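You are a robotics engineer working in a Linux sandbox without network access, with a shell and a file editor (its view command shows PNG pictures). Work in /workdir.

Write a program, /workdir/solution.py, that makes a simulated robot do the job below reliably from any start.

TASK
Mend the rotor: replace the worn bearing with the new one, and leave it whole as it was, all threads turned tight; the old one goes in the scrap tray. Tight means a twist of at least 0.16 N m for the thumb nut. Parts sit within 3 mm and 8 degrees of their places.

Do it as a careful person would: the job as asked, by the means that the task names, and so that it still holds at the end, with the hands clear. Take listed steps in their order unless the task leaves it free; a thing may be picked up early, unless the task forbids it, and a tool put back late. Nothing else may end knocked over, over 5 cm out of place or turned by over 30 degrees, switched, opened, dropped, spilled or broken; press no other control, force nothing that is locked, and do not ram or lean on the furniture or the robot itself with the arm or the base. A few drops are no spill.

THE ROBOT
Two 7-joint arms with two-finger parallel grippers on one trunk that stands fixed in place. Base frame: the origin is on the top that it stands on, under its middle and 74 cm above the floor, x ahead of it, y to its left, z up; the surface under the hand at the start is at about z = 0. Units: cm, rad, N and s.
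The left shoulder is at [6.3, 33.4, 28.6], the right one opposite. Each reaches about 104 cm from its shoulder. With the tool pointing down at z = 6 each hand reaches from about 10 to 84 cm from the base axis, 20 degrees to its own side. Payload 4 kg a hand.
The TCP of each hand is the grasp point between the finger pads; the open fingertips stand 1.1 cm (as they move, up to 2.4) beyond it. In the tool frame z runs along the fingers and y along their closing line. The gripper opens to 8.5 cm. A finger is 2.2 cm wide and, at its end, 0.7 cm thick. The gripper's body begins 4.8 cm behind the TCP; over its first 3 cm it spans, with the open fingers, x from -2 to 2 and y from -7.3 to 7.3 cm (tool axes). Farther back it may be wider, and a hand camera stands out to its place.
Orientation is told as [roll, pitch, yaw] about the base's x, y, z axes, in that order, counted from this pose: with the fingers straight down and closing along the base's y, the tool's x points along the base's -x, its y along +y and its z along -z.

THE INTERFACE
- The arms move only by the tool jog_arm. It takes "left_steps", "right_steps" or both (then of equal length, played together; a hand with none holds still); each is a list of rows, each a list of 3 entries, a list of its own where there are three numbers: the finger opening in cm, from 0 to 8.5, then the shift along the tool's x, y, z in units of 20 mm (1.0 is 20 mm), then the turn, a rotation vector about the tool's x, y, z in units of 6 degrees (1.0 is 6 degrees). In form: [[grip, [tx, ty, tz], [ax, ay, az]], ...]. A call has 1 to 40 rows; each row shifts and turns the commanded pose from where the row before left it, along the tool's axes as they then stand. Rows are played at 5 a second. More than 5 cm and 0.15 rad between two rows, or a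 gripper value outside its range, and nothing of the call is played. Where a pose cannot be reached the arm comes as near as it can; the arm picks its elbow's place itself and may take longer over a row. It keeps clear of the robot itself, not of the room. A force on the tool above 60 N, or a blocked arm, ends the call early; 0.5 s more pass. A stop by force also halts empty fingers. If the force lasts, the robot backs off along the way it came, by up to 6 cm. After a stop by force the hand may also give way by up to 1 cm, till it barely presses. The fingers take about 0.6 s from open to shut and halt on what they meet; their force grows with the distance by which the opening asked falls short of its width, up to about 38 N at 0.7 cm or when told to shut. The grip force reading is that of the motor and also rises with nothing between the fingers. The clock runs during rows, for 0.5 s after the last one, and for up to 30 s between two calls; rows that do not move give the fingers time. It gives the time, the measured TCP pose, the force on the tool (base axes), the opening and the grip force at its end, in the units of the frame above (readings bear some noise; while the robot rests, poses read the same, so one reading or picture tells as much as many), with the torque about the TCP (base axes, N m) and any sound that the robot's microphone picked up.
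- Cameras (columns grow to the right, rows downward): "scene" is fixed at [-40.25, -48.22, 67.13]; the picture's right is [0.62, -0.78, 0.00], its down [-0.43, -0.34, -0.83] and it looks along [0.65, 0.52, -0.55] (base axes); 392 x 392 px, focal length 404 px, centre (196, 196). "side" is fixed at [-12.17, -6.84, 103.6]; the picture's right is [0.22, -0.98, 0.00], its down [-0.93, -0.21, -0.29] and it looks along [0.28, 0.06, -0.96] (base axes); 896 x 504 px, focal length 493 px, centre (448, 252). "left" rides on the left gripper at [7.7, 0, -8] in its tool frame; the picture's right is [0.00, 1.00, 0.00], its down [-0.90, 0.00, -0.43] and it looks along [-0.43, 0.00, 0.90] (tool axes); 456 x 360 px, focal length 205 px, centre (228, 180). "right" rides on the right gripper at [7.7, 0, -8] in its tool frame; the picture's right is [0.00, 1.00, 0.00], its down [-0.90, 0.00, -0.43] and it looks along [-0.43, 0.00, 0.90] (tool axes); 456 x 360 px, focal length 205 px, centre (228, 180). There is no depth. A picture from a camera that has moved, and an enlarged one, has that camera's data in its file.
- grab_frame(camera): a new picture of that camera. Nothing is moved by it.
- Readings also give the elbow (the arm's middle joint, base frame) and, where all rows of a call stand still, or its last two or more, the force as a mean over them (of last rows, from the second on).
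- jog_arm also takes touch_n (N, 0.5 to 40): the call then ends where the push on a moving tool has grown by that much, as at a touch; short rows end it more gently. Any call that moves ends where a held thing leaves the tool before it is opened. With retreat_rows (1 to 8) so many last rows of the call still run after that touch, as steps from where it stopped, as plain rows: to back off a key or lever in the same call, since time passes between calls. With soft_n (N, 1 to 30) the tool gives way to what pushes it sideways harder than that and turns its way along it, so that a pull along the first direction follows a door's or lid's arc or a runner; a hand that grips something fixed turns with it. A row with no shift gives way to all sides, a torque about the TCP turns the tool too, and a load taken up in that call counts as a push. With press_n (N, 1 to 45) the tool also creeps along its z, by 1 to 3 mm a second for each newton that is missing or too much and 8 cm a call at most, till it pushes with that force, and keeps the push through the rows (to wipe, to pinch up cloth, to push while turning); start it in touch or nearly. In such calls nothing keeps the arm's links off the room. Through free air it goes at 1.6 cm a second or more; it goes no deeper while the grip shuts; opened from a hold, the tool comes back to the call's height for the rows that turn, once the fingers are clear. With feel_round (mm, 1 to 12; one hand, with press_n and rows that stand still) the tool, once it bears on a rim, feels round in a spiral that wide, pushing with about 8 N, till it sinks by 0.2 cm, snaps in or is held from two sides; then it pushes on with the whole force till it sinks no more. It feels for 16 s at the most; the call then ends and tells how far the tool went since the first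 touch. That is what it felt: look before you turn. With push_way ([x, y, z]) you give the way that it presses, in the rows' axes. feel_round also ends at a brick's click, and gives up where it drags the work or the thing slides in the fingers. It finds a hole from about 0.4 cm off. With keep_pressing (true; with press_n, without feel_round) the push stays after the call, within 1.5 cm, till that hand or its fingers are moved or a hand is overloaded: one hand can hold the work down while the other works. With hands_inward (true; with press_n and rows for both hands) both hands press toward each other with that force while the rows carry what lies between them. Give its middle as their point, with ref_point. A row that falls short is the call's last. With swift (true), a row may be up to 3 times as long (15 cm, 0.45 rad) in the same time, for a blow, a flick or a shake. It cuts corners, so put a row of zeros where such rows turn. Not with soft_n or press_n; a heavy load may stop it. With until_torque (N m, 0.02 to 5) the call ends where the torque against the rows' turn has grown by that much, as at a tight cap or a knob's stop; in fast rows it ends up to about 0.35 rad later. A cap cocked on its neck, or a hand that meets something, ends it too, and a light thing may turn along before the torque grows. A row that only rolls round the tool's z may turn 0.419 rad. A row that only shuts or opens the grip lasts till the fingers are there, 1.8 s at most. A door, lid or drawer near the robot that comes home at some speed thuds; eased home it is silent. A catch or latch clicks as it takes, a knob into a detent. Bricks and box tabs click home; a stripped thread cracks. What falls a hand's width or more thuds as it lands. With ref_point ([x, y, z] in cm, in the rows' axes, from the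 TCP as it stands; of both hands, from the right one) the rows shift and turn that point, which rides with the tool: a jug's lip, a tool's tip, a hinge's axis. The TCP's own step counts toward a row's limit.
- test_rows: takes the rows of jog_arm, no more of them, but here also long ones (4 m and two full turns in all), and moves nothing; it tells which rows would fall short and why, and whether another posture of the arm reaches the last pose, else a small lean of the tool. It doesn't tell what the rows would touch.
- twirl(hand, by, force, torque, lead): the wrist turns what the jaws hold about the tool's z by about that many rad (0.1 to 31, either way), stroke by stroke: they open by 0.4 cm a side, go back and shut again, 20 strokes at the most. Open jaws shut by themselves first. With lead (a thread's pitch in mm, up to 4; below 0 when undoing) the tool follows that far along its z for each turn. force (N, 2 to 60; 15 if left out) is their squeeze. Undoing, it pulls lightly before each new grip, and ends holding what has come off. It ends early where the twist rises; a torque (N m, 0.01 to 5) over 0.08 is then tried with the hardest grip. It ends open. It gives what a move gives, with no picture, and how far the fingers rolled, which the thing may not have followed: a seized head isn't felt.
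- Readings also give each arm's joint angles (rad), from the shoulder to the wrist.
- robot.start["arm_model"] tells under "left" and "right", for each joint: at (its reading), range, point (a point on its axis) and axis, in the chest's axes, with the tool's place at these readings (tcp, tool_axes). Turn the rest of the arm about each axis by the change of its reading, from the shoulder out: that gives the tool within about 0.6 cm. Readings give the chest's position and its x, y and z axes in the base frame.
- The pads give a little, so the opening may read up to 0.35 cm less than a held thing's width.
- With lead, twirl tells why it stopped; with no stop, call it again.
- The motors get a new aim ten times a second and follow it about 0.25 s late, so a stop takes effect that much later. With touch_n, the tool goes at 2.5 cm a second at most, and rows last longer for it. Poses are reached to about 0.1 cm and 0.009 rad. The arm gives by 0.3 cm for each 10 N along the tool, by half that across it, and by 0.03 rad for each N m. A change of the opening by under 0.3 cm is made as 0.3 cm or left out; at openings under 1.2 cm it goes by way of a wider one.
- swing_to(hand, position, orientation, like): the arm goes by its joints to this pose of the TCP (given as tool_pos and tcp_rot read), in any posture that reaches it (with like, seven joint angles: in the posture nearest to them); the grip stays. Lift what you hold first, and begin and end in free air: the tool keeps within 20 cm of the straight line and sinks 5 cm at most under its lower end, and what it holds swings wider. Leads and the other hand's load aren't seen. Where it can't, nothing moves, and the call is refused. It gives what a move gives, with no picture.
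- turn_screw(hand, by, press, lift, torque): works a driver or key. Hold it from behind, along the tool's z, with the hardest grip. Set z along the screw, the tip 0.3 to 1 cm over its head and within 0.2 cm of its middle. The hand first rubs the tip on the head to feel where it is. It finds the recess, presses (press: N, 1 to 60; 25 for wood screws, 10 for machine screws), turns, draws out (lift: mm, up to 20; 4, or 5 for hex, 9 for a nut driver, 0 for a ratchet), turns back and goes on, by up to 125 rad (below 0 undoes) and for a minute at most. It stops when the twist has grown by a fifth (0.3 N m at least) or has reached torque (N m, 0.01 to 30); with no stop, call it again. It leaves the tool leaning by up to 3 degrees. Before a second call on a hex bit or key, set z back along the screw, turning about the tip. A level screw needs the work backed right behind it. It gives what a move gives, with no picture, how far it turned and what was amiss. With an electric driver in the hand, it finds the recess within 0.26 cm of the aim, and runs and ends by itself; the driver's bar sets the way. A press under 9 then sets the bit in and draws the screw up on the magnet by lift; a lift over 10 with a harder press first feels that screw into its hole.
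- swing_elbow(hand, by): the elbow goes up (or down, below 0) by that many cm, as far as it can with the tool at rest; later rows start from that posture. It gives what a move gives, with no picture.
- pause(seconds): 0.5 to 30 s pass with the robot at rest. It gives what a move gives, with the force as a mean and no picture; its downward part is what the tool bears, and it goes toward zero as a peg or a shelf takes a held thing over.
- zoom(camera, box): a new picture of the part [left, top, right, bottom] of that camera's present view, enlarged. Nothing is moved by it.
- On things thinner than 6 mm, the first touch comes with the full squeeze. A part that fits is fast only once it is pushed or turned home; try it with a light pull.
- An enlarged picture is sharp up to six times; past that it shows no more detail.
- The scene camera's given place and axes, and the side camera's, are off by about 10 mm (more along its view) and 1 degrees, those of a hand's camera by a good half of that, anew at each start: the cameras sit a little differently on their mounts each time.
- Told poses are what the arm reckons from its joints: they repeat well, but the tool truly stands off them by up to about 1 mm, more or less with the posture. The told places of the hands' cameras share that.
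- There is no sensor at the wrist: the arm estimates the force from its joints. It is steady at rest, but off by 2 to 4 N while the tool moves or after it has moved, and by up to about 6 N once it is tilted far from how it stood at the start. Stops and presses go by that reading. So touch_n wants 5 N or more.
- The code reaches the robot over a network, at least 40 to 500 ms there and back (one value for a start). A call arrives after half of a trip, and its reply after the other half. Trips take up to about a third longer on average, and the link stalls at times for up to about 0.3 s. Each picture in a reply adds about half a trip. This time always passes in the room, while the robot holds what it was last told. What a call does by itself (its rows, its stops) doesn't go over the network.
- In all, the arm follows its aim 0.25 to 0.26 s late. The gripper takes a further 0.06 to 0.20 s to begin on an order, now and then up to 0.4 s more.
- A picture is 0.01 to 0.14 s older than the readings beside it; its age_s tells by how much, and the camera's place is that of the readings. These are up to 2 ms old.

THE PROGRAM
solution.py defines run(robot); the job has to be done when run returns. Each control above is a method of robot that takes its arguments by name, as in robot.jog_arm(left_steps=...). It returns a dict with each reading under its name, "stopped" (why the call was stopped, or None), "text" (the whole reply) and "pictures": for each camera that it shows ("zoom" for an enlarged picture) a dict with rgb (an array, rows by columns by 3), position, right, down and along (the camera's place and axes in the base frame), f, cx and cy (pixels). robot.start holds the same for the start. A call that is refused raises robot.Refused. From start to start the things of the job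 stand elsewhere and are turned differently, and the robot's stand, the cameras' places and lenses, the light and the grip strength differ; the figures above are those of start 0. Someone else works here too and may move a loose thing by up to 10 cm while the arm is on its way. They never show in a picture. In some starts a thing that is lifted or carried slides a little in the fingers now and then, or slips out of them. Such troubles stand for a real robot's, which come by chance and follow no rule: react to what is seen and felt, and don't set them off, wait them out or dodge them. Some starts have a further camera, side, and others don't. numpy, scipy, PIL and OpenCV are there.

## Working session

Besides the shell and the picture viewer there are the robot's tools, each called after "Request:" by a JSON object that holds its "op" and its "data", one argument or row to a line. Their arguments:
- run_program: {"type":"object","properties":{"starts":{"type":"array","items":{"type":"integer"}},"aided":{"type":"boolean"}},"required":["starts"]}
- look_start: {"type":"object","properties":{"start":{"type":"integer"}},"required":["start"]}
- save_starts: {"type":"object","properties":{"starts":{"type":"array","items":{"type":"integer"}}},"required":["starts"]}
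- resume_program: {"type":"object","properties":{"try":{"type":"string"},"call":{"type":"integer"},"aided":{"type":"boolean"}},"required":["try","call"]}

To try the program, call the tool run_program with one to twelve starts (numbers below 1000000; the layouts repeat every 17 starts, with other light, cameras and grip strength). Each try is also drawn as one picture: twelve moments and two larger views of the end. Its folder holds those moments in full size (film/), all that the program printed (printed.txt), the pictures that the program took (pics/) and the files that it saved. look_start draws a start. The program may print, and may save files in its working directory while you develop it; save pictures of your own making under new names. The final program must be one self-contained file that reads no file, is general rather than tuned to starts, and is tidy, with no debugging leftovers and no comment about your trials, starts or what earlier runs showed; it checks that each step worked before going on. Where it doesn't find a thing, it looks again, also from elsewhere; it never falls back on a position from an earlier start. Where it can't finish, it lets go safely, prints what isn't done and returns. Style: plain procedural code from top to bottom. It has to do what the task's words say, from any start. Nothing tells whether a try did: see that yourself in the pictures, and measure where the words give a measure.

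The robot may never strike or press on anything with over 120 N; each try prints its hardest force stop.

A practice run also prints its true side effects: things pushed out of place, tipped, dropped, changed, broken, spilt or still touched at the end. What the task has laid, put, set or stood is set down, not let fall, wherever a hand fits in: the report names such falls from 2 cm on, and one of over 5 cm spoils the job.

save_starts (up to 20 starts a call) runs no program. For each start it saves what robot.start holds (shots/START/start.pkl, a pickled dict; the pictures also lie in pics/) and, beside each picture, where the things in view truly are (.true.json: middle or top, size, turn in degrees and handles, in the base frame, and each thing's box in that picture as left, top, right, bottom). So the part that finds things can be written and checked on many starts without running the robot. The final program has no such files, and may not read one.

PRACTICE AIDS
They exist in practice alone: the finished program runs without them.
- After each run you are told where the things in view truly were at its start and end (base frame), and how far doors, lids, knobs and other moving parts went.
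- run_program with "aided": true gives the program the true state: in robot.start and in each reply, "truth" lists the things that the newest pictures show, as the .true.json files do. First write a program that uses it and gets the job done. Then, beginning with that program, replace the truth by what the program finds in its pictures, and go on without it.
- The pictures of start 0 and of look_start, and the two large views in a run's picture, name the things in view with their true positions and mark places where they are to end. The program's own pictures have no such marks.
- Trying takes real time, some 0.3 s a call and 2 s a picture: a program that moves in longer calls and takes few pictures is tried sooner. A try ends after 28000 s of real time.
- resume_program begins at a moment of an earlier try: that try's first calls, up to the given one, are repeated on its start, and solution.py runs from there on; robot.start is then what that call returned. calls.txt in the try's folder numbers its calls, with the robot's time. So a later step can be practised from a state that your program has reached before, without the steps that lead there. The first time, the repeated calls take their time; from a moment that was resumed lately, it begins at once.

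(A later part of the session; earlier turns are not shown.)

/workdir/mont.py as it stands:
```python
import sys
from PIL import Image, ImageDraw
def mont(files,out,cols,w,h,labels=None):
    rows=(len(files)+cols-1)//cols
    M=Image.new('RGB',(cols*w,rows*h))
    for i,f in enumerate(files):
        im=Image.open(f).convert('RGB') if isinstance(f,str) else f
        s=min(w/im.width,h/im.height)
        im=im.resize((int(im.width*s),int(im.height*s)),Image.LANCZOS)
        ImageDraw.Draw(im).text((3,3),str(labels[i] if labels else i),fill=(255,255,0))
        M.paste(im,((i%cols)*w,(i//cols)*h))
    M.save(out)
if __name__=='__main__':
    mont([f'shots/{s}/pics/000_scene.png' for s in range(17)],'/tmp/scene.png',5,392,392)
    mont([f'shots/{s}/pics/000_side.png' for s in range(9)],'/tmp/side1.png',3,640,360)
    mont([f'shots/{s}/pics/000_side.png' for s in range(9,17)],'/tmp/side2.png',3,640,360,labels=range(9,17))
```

View /tmp/a.png

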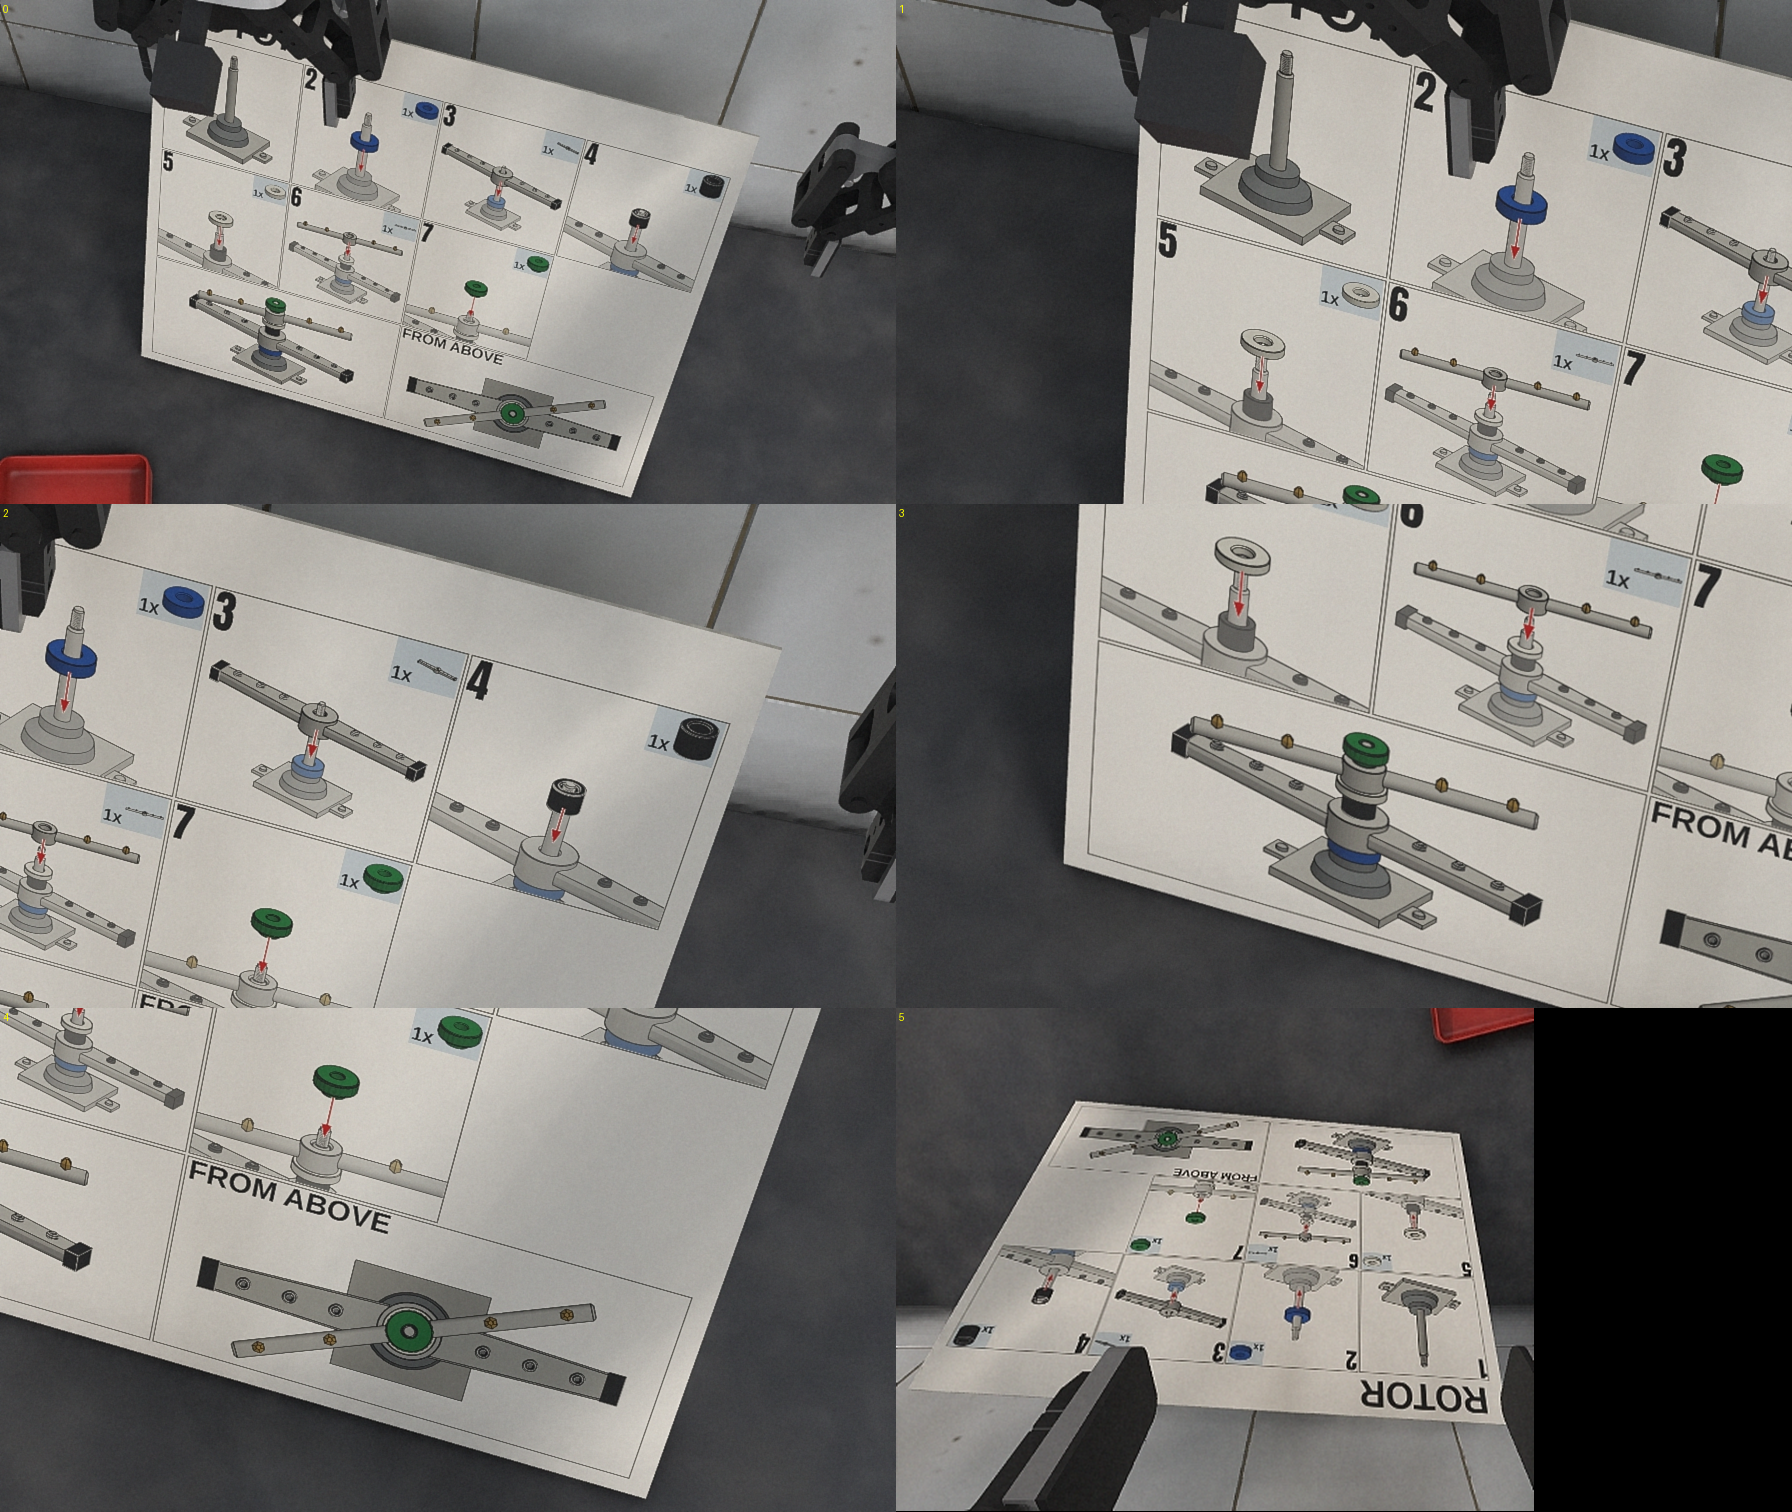

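View /tmp/b.png

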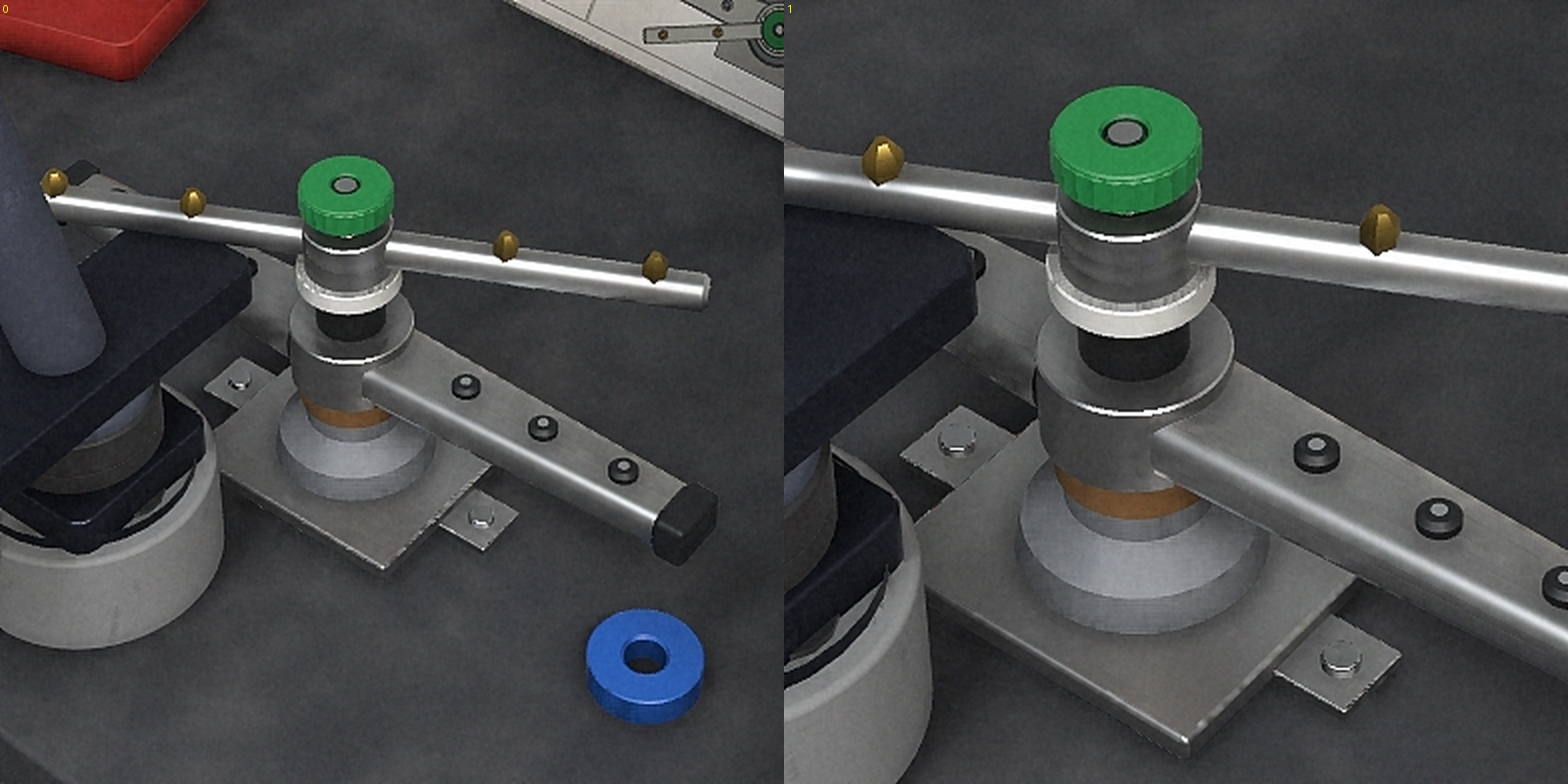

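```bash
mkdir -p /workdir/dev; cd /workdir; cat > dev/lib0.py <<'E'
import numpy as np, pickle
from scipy.spatial.transform import Rotation as Rot
R0=np.diag([-1.,1,-1])
def pose(r,h): return np.array(r[h+'_tool_pos'],float), Rot.from_euler('xyz',r[h+'_tcp_rot']).as_matrix()@R0
def ori(yaw,tilt=0):
    # yaw (deg): direction in which the camera stands from the tool axis; tilt>0: hand leans toward the camera side
    return Rot.from_euler('z',yaw+180,degrees=True).as_matrix()@Rot.from_euler('y',-tilt,degrees=True).as_matrix()@R0
def rpy(R): return list(Rot.from_matrix(R@R0).as_euler('xyz'))
def rows_to(p0,Ra,p1,Rb,grip,step=3.0,turn=0.12):
    rv=Rot.from_matrix(Ra.T@Rb).as_rotvec()
    n=max(1,int(np.ceil(max(np.linalg.norm(p1-p0)/step,np.linalg.norm(rv)/turn))))
    rows=[];R=Ra.copy()
    for i in range(n):
        rows.append([grip,list(R.T@(p1-p0)/n/2),list(rv/n/np.radians(6))])
        R=R@Rot.from_rotvec(rv/n).as_matrix()
    return rows
def brief(r,h):
    ex=[l for l in r['text'].split('\n') if not l.startswith(('left_','right_','chest','clock'))]
    return f"t={r['clock']} p={r[h+'_tool_pos']} rot={r[h+'_tcp_rot']} F={r[h+'_contact_force']} M={r[h+'_moment']} w={r[h+'_width']} g={r[h+'_grasp_force']} q={r[h+'_joint angles']} stop={r['stopped']} {ex}"
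class Arm:
    def __init__(s,robot,h):
        s.robot=robot;s.h=h;s.r=robot.start;s.p,s.R=pose(s.r,h);s.g=min(8.5,s.r[h+'_width'])
    def jog(s,rows,tag='',**k):
        for i in range(0,len(rows),40):
            s.r=s.robot.jog_arm(**{s.h+'_steps':rows[i:i+40]},**k)
        s.p,s.R=pose(s.r,s.h); print(tag,brief(s.r,s.h)); return s.r
    def go(s,p,R=None,g=None,step=3.0,turn=0.12,tag='go',hold=0,**k):
        if g is not None: s.g=g
        R=s.R if R is None else R
        p=np.array(p,float)
        return s.jog(rows_to(s.p,s.R,p,R,s.g,step,turn)+[[s.g,[0,0,0],[0,0,0]]]*hold,tag=f'{tag} {np.round(p,2)}',**k)
    def test(s,p,R,g=None):
        rows=rows_to(s.p,s.R,np.array(p,float),R,s.g if g is None else g,6,0.3)
        return s.robot.test_rows(**{s.h+'_steps':rows})['text']
    def grip(s,g,n=1,**k):
        s.g=g; return s.jog([[g,[0,0,0],[0,0,0]]]*n,tag=f'grip {g}',**k)
    def call(s,name,**k):
        s.r=getattr(s.robot,name)(**k); s.p,s.R=pose(s.r,s.h); print(name,k,brief(s.r,s.h)); return s.r
    def swing(s,p,R,like=None):
        k=dict(hand=s.h,position=[float(x) for x in p],orientation=[float(x) for x in rpy(R)])
        if like is not None:k['like']=[float(x) for x in like]
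        s.r=s.robot.swing_to(**k); s.p,s.R=pose(s.r,s.h); print('swing',np.round(p,2),brief(s.r,s.h)); return s.r
def proj(pic,P):
    d=np.asarray(P,float)-pic['position']
    z=d@pic['along']
    return np.stack([pic['cx']+pic['f']*(d@pic['right'])/z,pic['cy']+pic['f']*(d@pic['down'])/z],-1)
def ray(pic,u,v):
    d=np.array(pic['along'])+np.array(pic['right'])*(u-pic['cx'])/pic['f']+np.array(pic['down'])*(v-pic['cy'])/pic['f']
    return d/np.linalg.norm(d)
def onz(pic,u,v,z):
    d=ray(pic,u,v); return pic['position']+d*(z-pic['position'][2])/d[2]
def load(path):
    import json
    from PIL import Image
    d=json.load(open(path+'.json')); d={k:(np.array(v) if isinstance(v,list) else v) for k,v in d.items()}
    d['rgb']=np.array(Image.open(path+'.png').convert('RGB')); return d
E
cat > solution.py <<'E'
import sys; sys.path.insert(0,'/workdir/dev')
from lib0 import *
def run(robot):
    a=Arm(robot,'right')
    a.go([28,-20,34])
    for i in range(3): a.grip(8.5,2)
    for yaw,tilt,p in [(0,0,(22,-5,30)),(0,20,(22,-5,24)),(-60,20,(18,-18,22)),(-90,20,(8,-18,22))]:
        print(a.test(p,ori(yaw,tilt)))
        try:
            a.swing(p,ori(yaw,tilt)) if yaw==0 and tilt==0 else a.go(p,ori(yaw,tilt))
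        except robot.Refused as e: print('refused',e)
        robot.grab_frame(camera='right')
    a.go([20,-8,26],ori(0,0))
    for yaw in range(-180,180,30):
        print(yaw,a.test([9.8,-5,15],ori(yaw,0)))
    robot.grab_frame(camera='scene')
    robot.grab_frame(camera='side')
E
```

```text
(no output)
```

Request:
{"op": "run_program", "data": {
  "starts": [0]
}}

```text
start 0: the program ran to its end; ended at 36 s after 31 calls; force stops 0; side effects: none; picture: runs/003_start0/film.png
truly, at the start (base frame, cm): new bearing middle [7.6, -20.1, 0.6], turned -156.0 degrees; wash arm middle [9.8, -5.0, 6.0], turned -90.0 degrees; spacer middle [9.8, -5.0, 8.3], turned -90.0 degrees; slide ring middle [9.8, -5.0, 9.7], turned -90.0 degrees; rinse arm middle [9.8, -5.0, 11.3], turned -65.0 degrees; thumb nut middle [9.8, -5.0, 13.1], turned -90.0 degrees; worn bearing middle [9.8, -5.0, 4.1], turned -90.0 degrees; scrap tray top [24.9, 25.9, 0.4], turned -76.0 degrees; leaflet middle [47.8, 3.0, 13.3], turned -95.0 degrees; lid middle [50.3, -55.0, 10.6], turned -84.0 degrees; soda crystals tub middle [50.3, -55.0, 5.4], turned -84.0 degrees
truly, at the end (base frame, cm): new bearing middle [7.6, -20.1, 0.6], turned -156.0 degrees; wash arm middle [9.8, -5.0, 6.0], turned -90.0 degrees; spacer middle [9.8, -5.0, 8.3], turned -90.0 degrees; slide ring middle [9.8, -5.0, 9.7], turned -90.0 degrees; rinse arm middle [9.8, -5.0, 11.3], turned -65.0 degrees; thumb nut middle [9.8, -5.0, 13.1], turned -90.0 degrees; worn bearing middle [9.8, -5.0, 4.1], turned -90.0 degrees; scrap tray top [24.9, 25.9, 0.4], turned -76.0 degrees; leaflet middle [47.8, 3.0, 13.3], turned -95.0 degrees; scrap tray middle [24.9, 25.9, 1.3], turned -76.0 degrees
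 p=[27.98, -19.99, 33.97] rot=[0.0, -0.002, 0.0] F=[2.5, -0.3, 0.1] M=[-0.01, 0.49, 0.05] w=8.52 g=0.0 q=[2.011, -0.431, 0.991, 1.897, 0.36, 1.496, 2.051] stop=None ["right joints allow a turn about the tool's z of: [5.585, -1.92]"]
grip 8.5 t=5.6 p=[27.98, -19.99, 33.97] rot=[0.0, -0.002, -0.002] F=[2.4, -0.3, -0.1] M=[-0.01, 0.47, 0.05] w=8.52 g=0.2 q=[2.011, -0.431, 0.991, 1.897, 0.36, 1.496, 2.051] stop=None ["right joints allow a turn about the tool's z of: [5.585, -1.92]"]
every row is in reach
swing [22 -5 30] t=16.0 p=[22.01, -4.95, 29.95] rot=[-0.002, 0.004, 3.142] F=[1.1, -1.0, 0.0] M=[0.18, 0.25, 0.09] w=8.52 g=0.1 q=[1.185, 0.051, 0.143, 1.834, -0.005, 1.255, -1.042] stop=None []
every row is in reach
go [22. -5. 24.] t=18.5 p=[22.0, -5.03, 24.06] rot=[0.002, -0.354, 3.138] F=[0.7, -0.2, 1.7] M=[0.0, 0.13, 0.07] w=8.52 g=0.0 q=[0.972, 0.278, 0.211, 1.829, -0.309, 1.316, -0.644] stop=None ["right joints allow a turn about the tool's z of: [3.316, -5.411]"]
every row is in reach
go [ 18. -18.  22.] t=22.2 p=[17.96, -18.08, 21.95] rot=[0.0, -0.347, 2.091] F=[0.3, 1.5, 0.7] M=[-0.32, 0.37, 0.15] w=8.52 g=0.1 q=[0.756, -0.188, 0.365, 2.396, -0.333, 0.991, -1.255] stop=None ["right joints allow a turn about the tool's z of: [1.92, -6.109]"]
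right hand would fall short: row 2 (row 2: joint 4 at its end (1 is at the shoulder); short by 3.6 cm and 0.175 rad; no clear posture reaches the last pose from here; it does with the tool turned by [-0.367, -0.349, -0.122] rad about the base axes)
go [  8. -18.  22.] t=25.2 p=[11.81, -18.07, 22.07] rot=[-0.002, -0.353, 1.773] F=[0.7, 1.1, -1.0] M=[-0.2, 0.3, 0.19] w=8.52 g=0.1 q=[0.468, -0.452, -0.017, 2.531, -0.414, 1.0, -1.637] stop=None ['right hand out of reach, approached as far as the arm can: row 4 (row 4: joint 4 at its end (1 is at the shoulder); short by 1.8 cm and 0.087 rad)', "right joints allow a turn about the tool's z of: [0.175, -4.887]"]
go [20. -8. 26.] t=29.1 p=[19.98, -7.92, 25.96] rot=[0.005, -0.005, -3.14] F=[1.2, -0.1, -1.0] M=[0.08, 0.18, 0.1] w=8.52 g=0.0 q=[0.75, 0.026, -0.311, 1.998, 0.007, 1.126, -1.063] stop=None ["right joints allow a turn about the tool's z of: [1.92, -4.014]"]
-180 every row is in reach
-150 every row is in reach
-120 every row is in reach
-90 every row is in reach
-60 every row is in reach
-30 every row is in reach
0 every row is in reach
30 every row is in reach
60 every row is in reach
90 every row is in reach
120 every row is in reach
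150 every row is in reach
```

```bash
cd /workdir; head -4 runs/003_start0/printed.txt | cut -c1-140; ls runs/003_start0/pics; python3 -c "
from mont import mont
import glob
f=sorted(glob.glob('runs/003_start0/pics/*.png'))[4:]
mont(f,'/tmp/a.png',2,912,600,labels=[x[-14:] for x in f])
"
```

```text
go [ 28. -20.  34.] t=1.6 p=[27.92, -20.0, 33.95] rot=[-0.002, -0.005, -0.002] F=[2.2, -0.5, -0.3] M=[-0.03, 0.43, 0.05] w=8.52 g=0.1 q=[2.0
grip 8.5 t=2.9 p=[27.99, -19.99, 33.97] rot=[0.002, -0.002, -0.002] F=[2.5, -0.4, 0.2] M=[0.0, 0.48, 0.05] w=8.52 g=0.1 q=[2.011, -0.431, 0.
grip 8.5 t=4.2 p=[27.98, -19.99, 33.97] rot=[0.0, -0.002, 0.0] F=[2.5, -0.3, 0.1] M=[-0.01, 0.49, 0.05] w=8.52 g=0.0 q=[2.011, -0.431, 0.991
grip 8.5 t=5.6 p=[27.98, -19.99, 33.97] rot=[0.0, -0.002, -0.002] F=[2.4, -0.3, -0.1] M=[-0.01, 0.47, 0.05] w=8.52 g=0.2 q=[2.011, -0.431, 0
000_left.json
000_left.png
000_right.json
000_right.png
000_scene.json
000_scene.png
000_side.json
000_side.png
009_right.json
009_right.png
012_right.json
012_right.png
016_right.json
016_right.png
019_right.json
019_right.png
035_scene.json
035_scene.png
036_side.json
036_side.png
```

View /tmp/a.png

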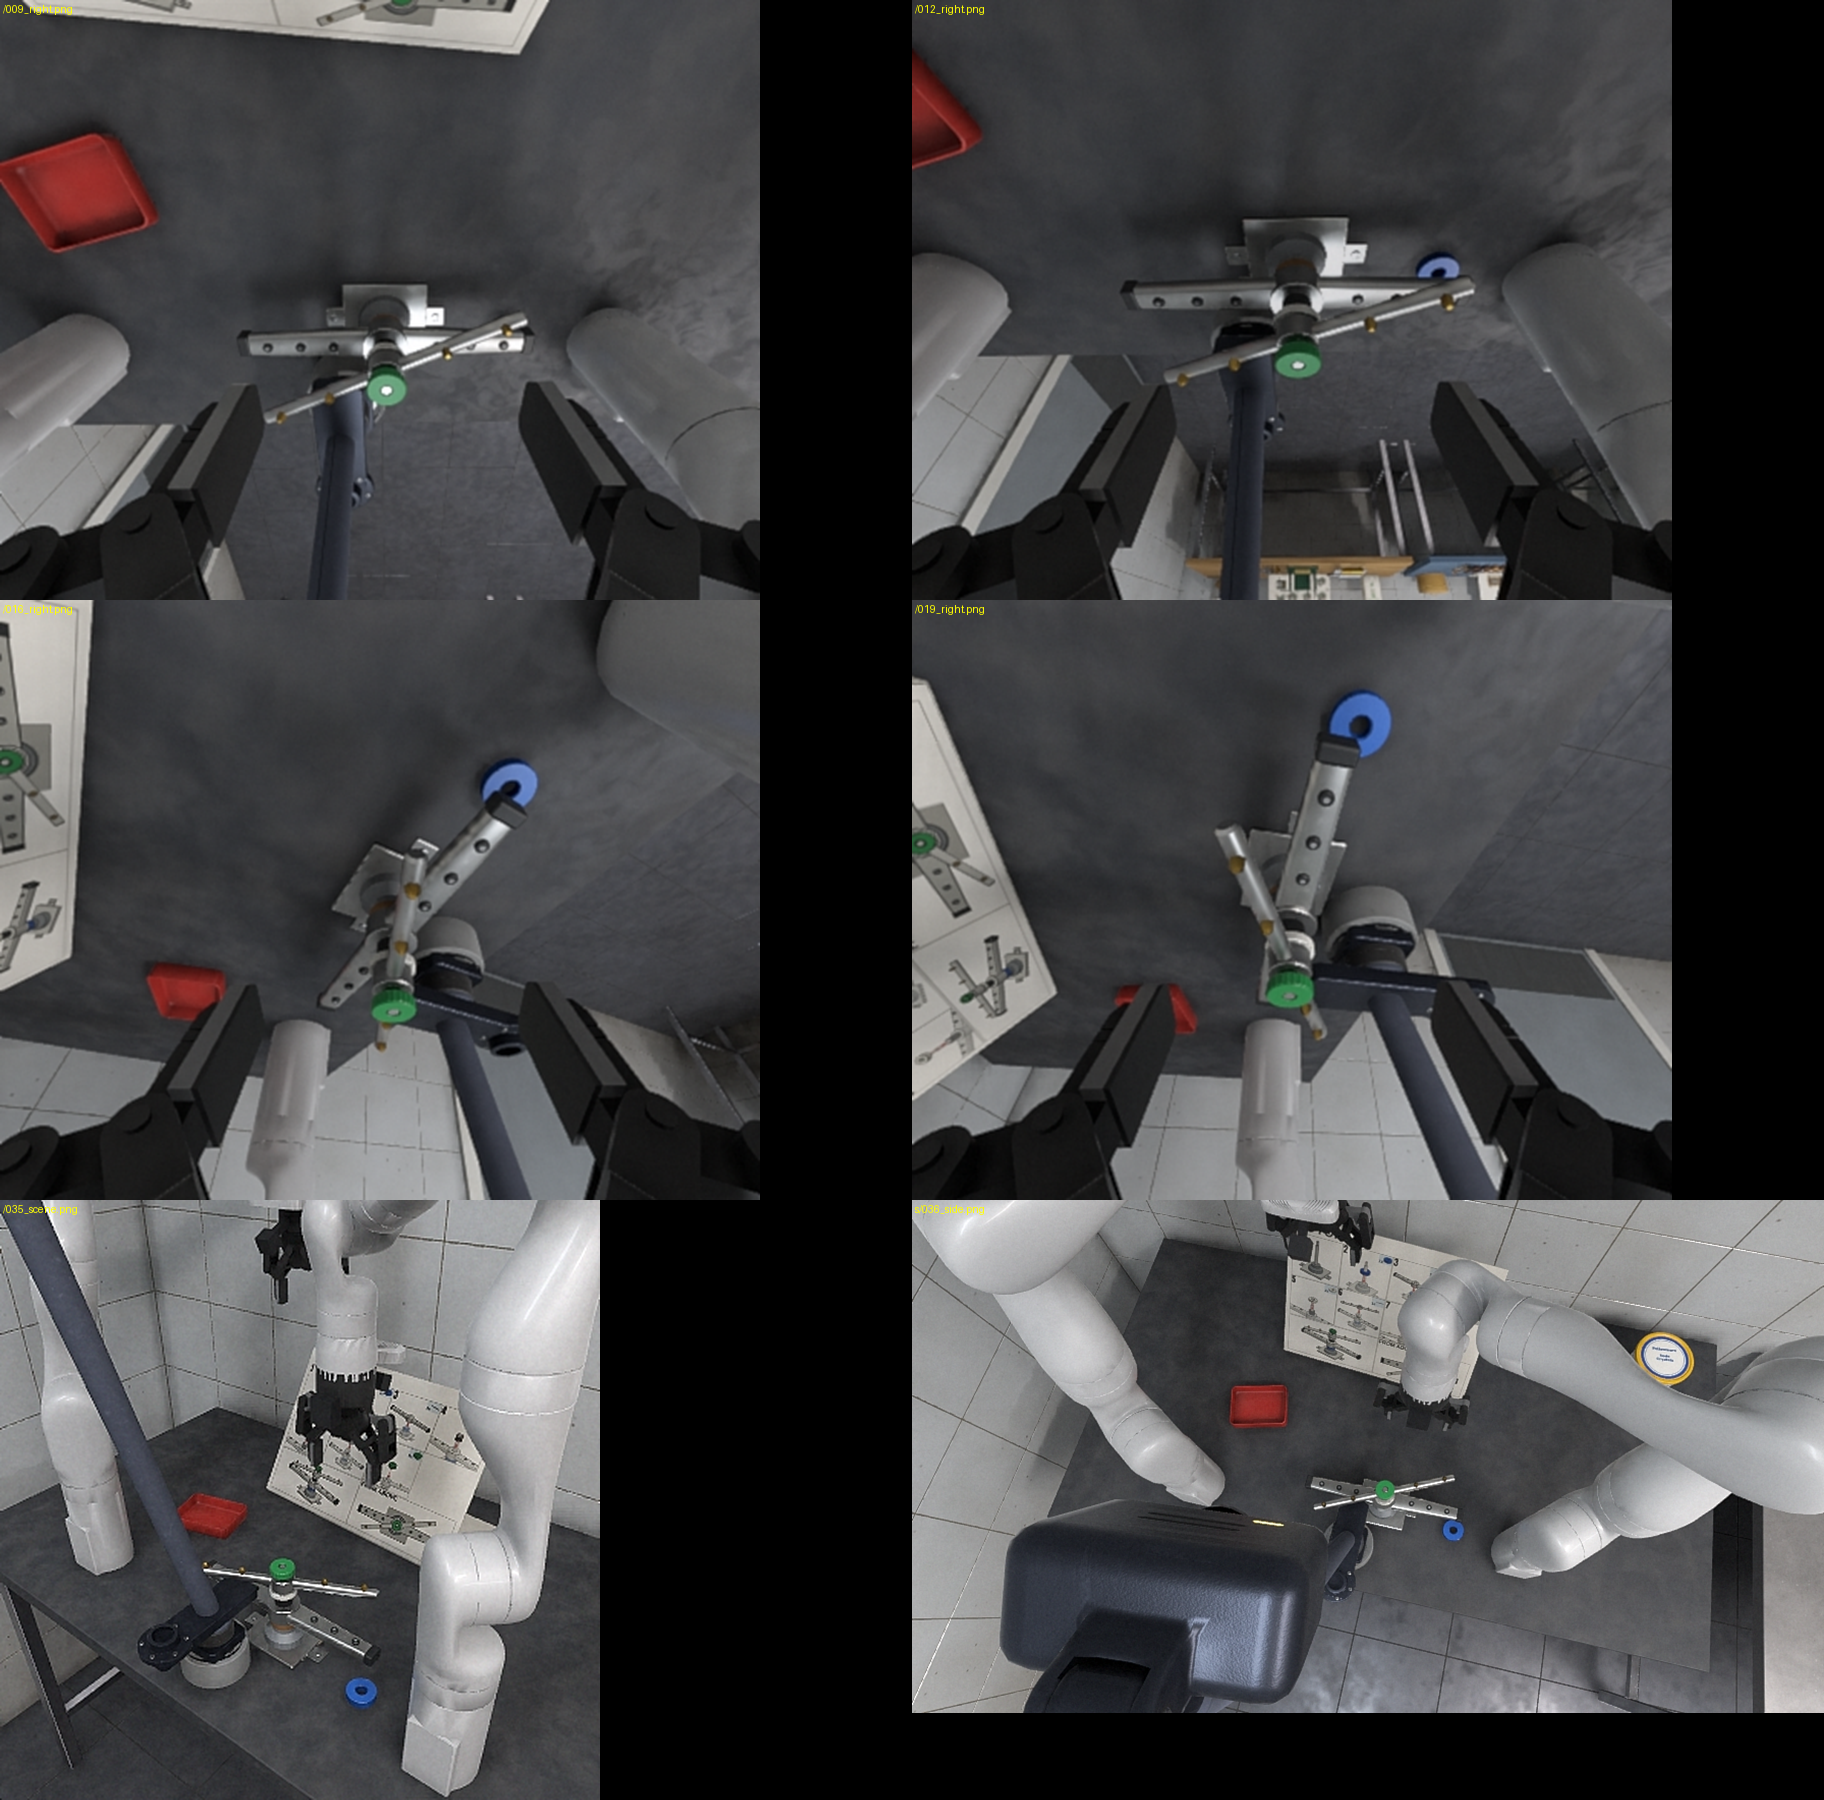

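```bash
cd /workdir; cat > dev/ov.py <<'E'
import sys; sys.path.insert(0,'/workdir/dev'); sys.path.insert(0,'/workdir')
from lib0 import *
import cv2
from PIL import Image
def up(pic,s,box=None):
    q=dict(pic); im=pic['rgb']
    x0,y0=0,0
    if box is not None:
        x0,y0,x1,y1=box; im=im[y0:y1,x0:x1]
    q['rgb']=cv2.resize(im,None,fx=s,fy=s,interpolation=cv2.INTER_CUBIC)
    q['f']=pic['f']*s;q['cx']=(pic['cx']-x0)*s;q['cy']=(pic['cy']-y0)*s
    return q
def line(pic,P,col=(255,255,0),closed=False):
    uv=proj(pic,P)-0.5
    cv2.polylines(pic['rgb'],[np.round(uv*16).astype(np.int32)],closed,col,1,cv2.LINE_AA,4)
def circ(c,r,n=48):
    t=np.linspace(0,2*np.pi,n+1); return np.array(c)+r*np.stack([np.cos(t),np.sin(t),0*t],1)
def box(pic,lo,hi,col=(255,255,0)):
    for z in (lo[2],hi[2]): line(pic,[[lo[0],lo[1],z],[hi[0],lo[1],z],[hi[0],hi[1],z],[lo[0],hi[1],z]],col,True)
    for x in (lo[0],hi[0]):
        for y in (lo[1],hi[1]): line(pic,[[x,y,lo[2]],[x,y,hi[2]]],col)
E
cat > /tmp/t.py <<'E'
import sys; sys.path.insert(0,'/workdir/dev')
from ov import *
from mont import mont
ims=[]
for f,b,s in [('runs/003_start0/pics/019_right',(200,150,380,360),4),('runs/003_start0/pics/016_right',(200,150,380,360),4),('runs/003_start0/pics/012_right',(120,150,300,360),4),('runs/002_start0/pics/006_zoom',None,2),('shots/13/pics/000_side',(400,200,650,450),3),('shots/9/pics/000_side',(340,100,590,350),3)]:
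    p=up(load(f),s,b)
    p['rgb']=(255*(p['rgb']/255.)**0.6).astype(np.uint8)
    for z in (0,5): line(p,circ([0,0,z],4.7))
    box(p,[-10,-2.7,10.5],[7,2.7,12.2],(0,255,255))
    line(p,[[0,0,12],[-16,0,72]],(255,0,0))
    line(p,circ([9.8,0 if '13' in f else -5,13.9],1.7),(255,0,255))
    ims.append(Image.fromarray(p['rgb']))
mont(ims,'/tmp/a.png',3,660,760)
E
python3 /tmp/t.py
```

```text
(no output)
```

View /tmp/a.png

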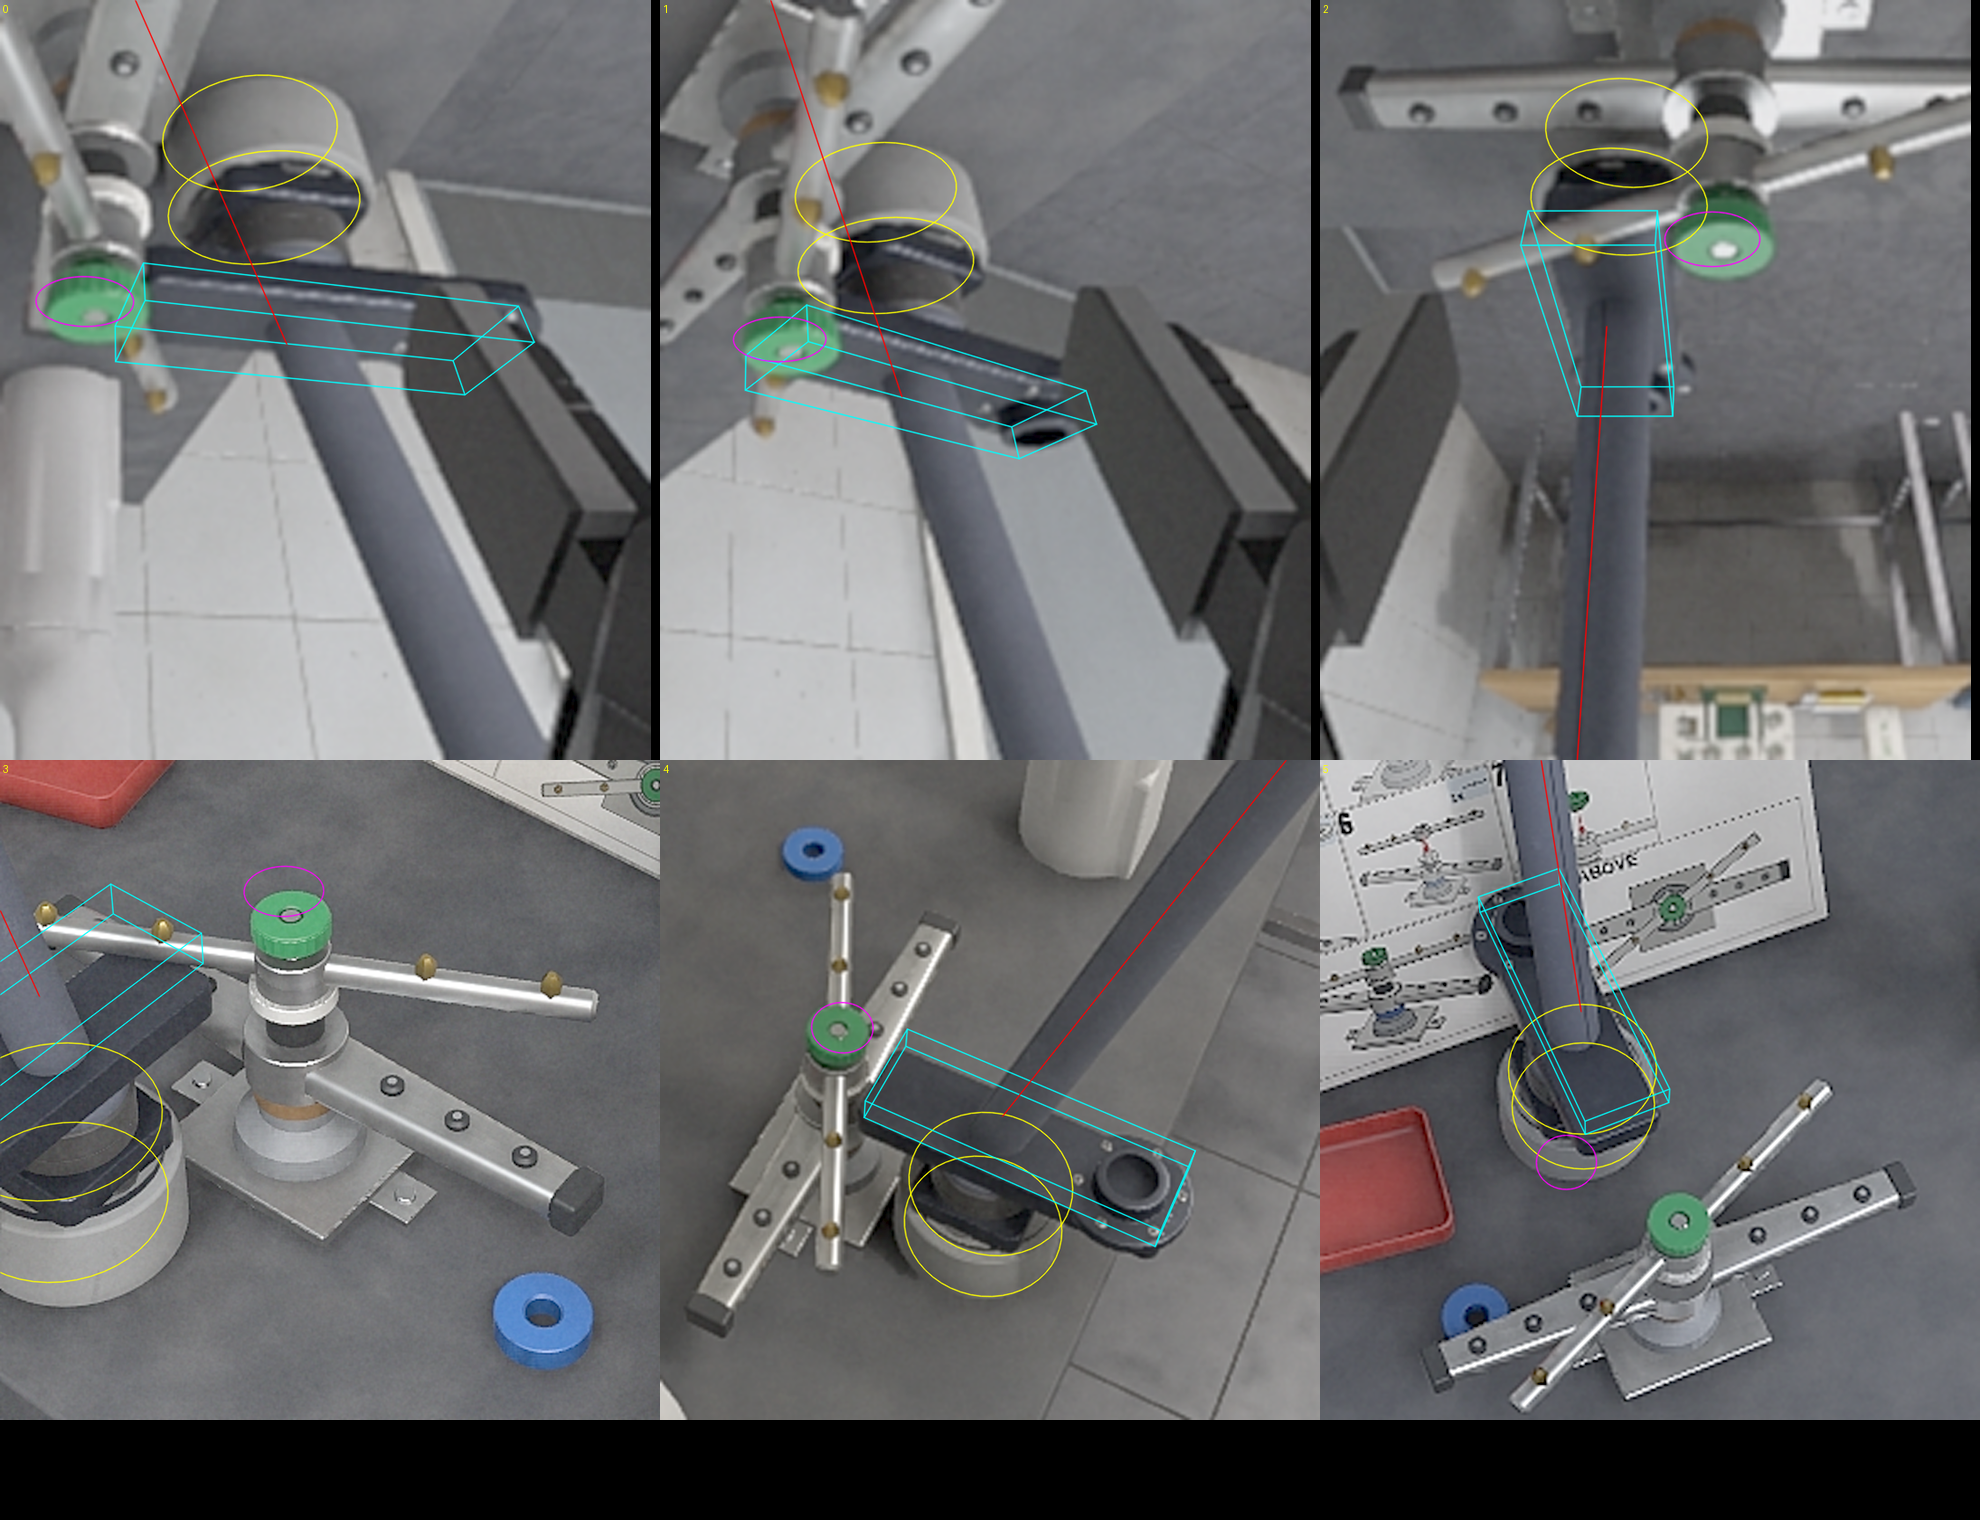

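```bash
cd /workdir; cat >> dev/lib0.py <<'E'
def zoom_at(a,P,half,cam=None):
    cam=cam or a.h
    if cam in('left','right'):
        R=a.R; pic=dict(position=a.p+R@np.array([7.7,0,-8]),right=R@np.array([0,1.,0]),down=R@np.array([-.902,0,-.432]),along=R@np.array([-.432,0,.902]),f=204.6,cx=228,cy=180); W,H=456,360
    else:
        pic=a.robot.start['pictures'][cam]; H,W=pic['rgb'].shape[:2]
    u,v=proj(pic,P); s=half*pic['f']/((np.array(P)-pic['position'])@pic['along'])
    sx=s*W/H
    return a.robot.zoom(camera=cam,box=[int(max(0,u-sx)),int(max(0,v-s)),int(min(W,u+sx)),int(min(H,v+s))])['pictures']['zoom']
E
cat > solution.py <<'E'
import sys; sys.path.insert(0,'/workdir/dev')
from lib0 import *
def run(robot):
    a=Arm(robot,'right')
    a.swing([24,-12,26],ori(0,0))
    for g in (0.0,4.2):
        a.go([24,-12,4],ori(0,0),g=g,hold=2)
        a.go([24,-12,1],step=0.1,touch_n=6)
        a.grip(g,3)
        a.go([24,-12,5],ori(0,0))
    a.go([26,-5,10],ori(0,30),g=8.5)
    a.go([17,-5,10],ori(0,45),g=8.5,hold=2)
    robot.grab_frame(camera='right')
    zoom_at(a,[9.8,-5,11.5],4)
    zoom_at(a,[9.8,-5,5],4)
    zoom_at(a,[5,0,9],5)
    a.go([17,-5,20],ori(0,0))
    a.go([9.8,-5,20],ori(0,0),hold=2)
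    robot.grab_frame(camera='right')
    zoom_at(a,[9.8,-5,13.9],3)
    a.go([9.8,-5,15.1],ori(0,0),g=4.6,hold=2,step=1)
    zoom_at(a,[9.8,-5,13.9],3)
    a.grip(2.5); a.grip(2.5,3)
    zoom_at(a,[9.8,-5,13.9],3)
    zoom_at(a,[9.8,-5,13.9],8,'scene')
    a.call('twirl',hand='right',by=-3.0,lead=-1.25,force=30)
    print(a.r['text'])
    zoom_at(a,[9.8,-5,13.9],3)
E
```

```text
(no output)
```

Request:
{"op": "run_program", "data": {
  "starts": [0]
}}

```text
start 0: the program ran to its end; ended at 69 s after 27 calls; force stops 0; side effects: none; picture: runs/004_start0/film.png
truly, at the start (base frame, cm): new bearing middle [7.6, -20.1, 0.6], turned -156.0 degrees; wash arm middle [9.8, -5.0, 6.0], turned -90.0 degrees; spacer middle [9.8, -5.0, 8.3], turned -90.0 degrees; slide ring middle [9.8, -5.0, 9.7], turned -90.0 degrees; rinse arm middle [9.8, -5.0, 11.3], turned -65.0 degrees; thumb nut middle [9.8, -5.0, 13.1], turned -90.0 degrees; worn bearing middle [9.8, -5.0, 4.1], turned -90.0 degrees; scrap tray top [24.9, 25.9, 0.4], turned -76.0 degrees; leaflet middle [47.8, 3.0, 13.3], turned -95.0 degrees; lid middle [50.3, -55.0, 10.6], turned -84.0 degrees; soda crystals tub middle [50.3, -55.0, 5.4], turned -84.0 degrees
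truly, at the end (base frame, cm): new bearing middle [7.6, -20.1, 0.6], turned -156.0 degrees; wash arm middle [9.8, -5.0, 6.0], turned -90.0 degrees; spacer middle [9.8, -5.0, 8.3], turned -90.0 degrees; slide ring middle [9.8, -5.0, 9.7], turned -90.0 degrees; rinse arm middle [9.8, -5.0, 11.3], turned -65.0 degrees; thumb nut middle [9.8, -5.0, 13.1], turned 82.0 degrees; worn bearing middle [9.8, -5.0, 4.1], turned -90.0 degrees; scrap tray top [24.9, 25.9, 0.4], turned -76.0 degrees; leaflet middle [47.8, 3.0, 13.3], turned -95.0 degrees; scrap tray middle [24.9, 25.9, 1.3], turned -76.0 degrees
-0.16, 0.2] w=8.52 g=0.0 q=[0.593, 0.752, -0.161, 1.908, -0.433, 1.143, -0.431] stop=None ["right joints allow a turn about the tool's z of: [3.491, -5.236]"]
go [17. -5. 20.] t=38.0 p=[17.05, -5.04, 19.92] rot=[-0.005, 0.0, 3.138] F=[1.5, 0.2, -0.9] M=[-0.12, 0.41, 0.16] w=8.52 g=0.0 q=[1.091, 0.127, -0.106, 2.112, 0.014, 0.897, -1.21] stop=None ["right joints allow a turn about the tool's z of: [1.92, -5.76]"]
go [ 9.8 -5.  20. ] t=40.0 p=[9.81, -5.09, 20.0] rot=[0.002, 0.004, -3.138] F=[1.6, -0.2, 0.7] M=[0.06, 0.36, 0.01] w=8.52 g=0.0 q=[1.237, 0.094, -0.211, 2.15, 0.03, 0.902, -1.464] stop=None ["right joints allow a turn about the tool's z of: [1.571, -6.109]"]
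go [ 9.8 -5.  15.1] t=43.5 p=[9.73, -4.92, 15.13] rot=[0.002, -0.002, 3.142] F=[0.2, -0.5, 1.6] M=[0.03, 0.1, 0.14] w=4.64 g=0.1 q=[1.248, 0.197, -0.213, 2.236, 0.061, 0.714, -1.503] stop=None ["right joints allow a turn about the tool's z of: [1.745, -6.109]"]
grip 2.5 t=46.2 p=[9.76, -4.99, 15.16] rot=[0.003, -0.002, 3.142] F=[1.1, -0.4, 1.7] M=[-0.02, 0.2, 0.16] w=3.4 g=37.4 q=[1.248, 0.197, -0.213, 2.236, 0.061, 0.716, -1.503] stop=None ["right joints allow a turn about the tool's z of: [1.745, -6.109]"]
grip 2.5 t=47.7 p=[9.76, -4.99, 15.16] rot=[0.003, -0.002, 3.142] F=[0.8, -0.3, 1.8] M=[0.0, 0.16, 0.17] w=3.4 g=36.8 q=[1.248, 0.197, -0.213, 2.236, 0.061, 0.716, -1.503] stop=None ["right joints allow a turn about the tool's z of: [1.745, -6.109]"]
twirl {'hand': 'right', 'by': -3.0, 'lead': -1.25, 'force': 30} t=68.4 p=[9.87, -5.0, 15.26] rot=[0.002, 0.001, -0.15] F=[1.3, 0.4, 0.0] M=[-0.11, 0.15, 0.04] w=5.08 g=0.0 q=[0.702, 0.295, -0.876, 2.224, 0.333, 0.75, 1.19] stop=None ['fingers rolled: -3.002', 'strokes: 3']
clock: 68.4
left_tool_pos: [36.01, 10.82, 41.94]
left_tcp_rot: [0.0, 0.0, 0.0]
left_contact_force: [0.2, -0.2, 0.1]
left_mean force: [0.12, -0.12, -0.03]
left_moment: [0.03, 0.02, 0.01]
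left_width: 8.52
left_grasp_force: 0.1
left_joint angles: [0.59, 0.145, -0.052, 1.342, 0.009, 1.655, 2.499]
left_elbow: [11.29, 30.09, 70.21]
right_tool_pos: [9.87, -5.0, 15.26]
right_tcp_rot: [0.002, 0.001, -0.15]
right_contact_force: [1.3, 0.4, 0.0]
right_mean force: [1.41, 0.28, 0.2]
right_moment: [-0.11, 0.15, 0.04]
right_width: 5.08
right_grasp_force: 0.0
right_joint angles: [0.702, 0.295, -0.876, 2.224, 0.333, 0.75, 1.19]
right_elbow: [15.49, -26.0, 69.0]
chest position: [0.0, 0.01, 28.58]
chest axes: [[1.0, 0.0, 0.0], [0.0, 1.0, 0.0], [0.0, 0.0, 1.0]]
fingers rolled: -3.002
strokes: 3
```

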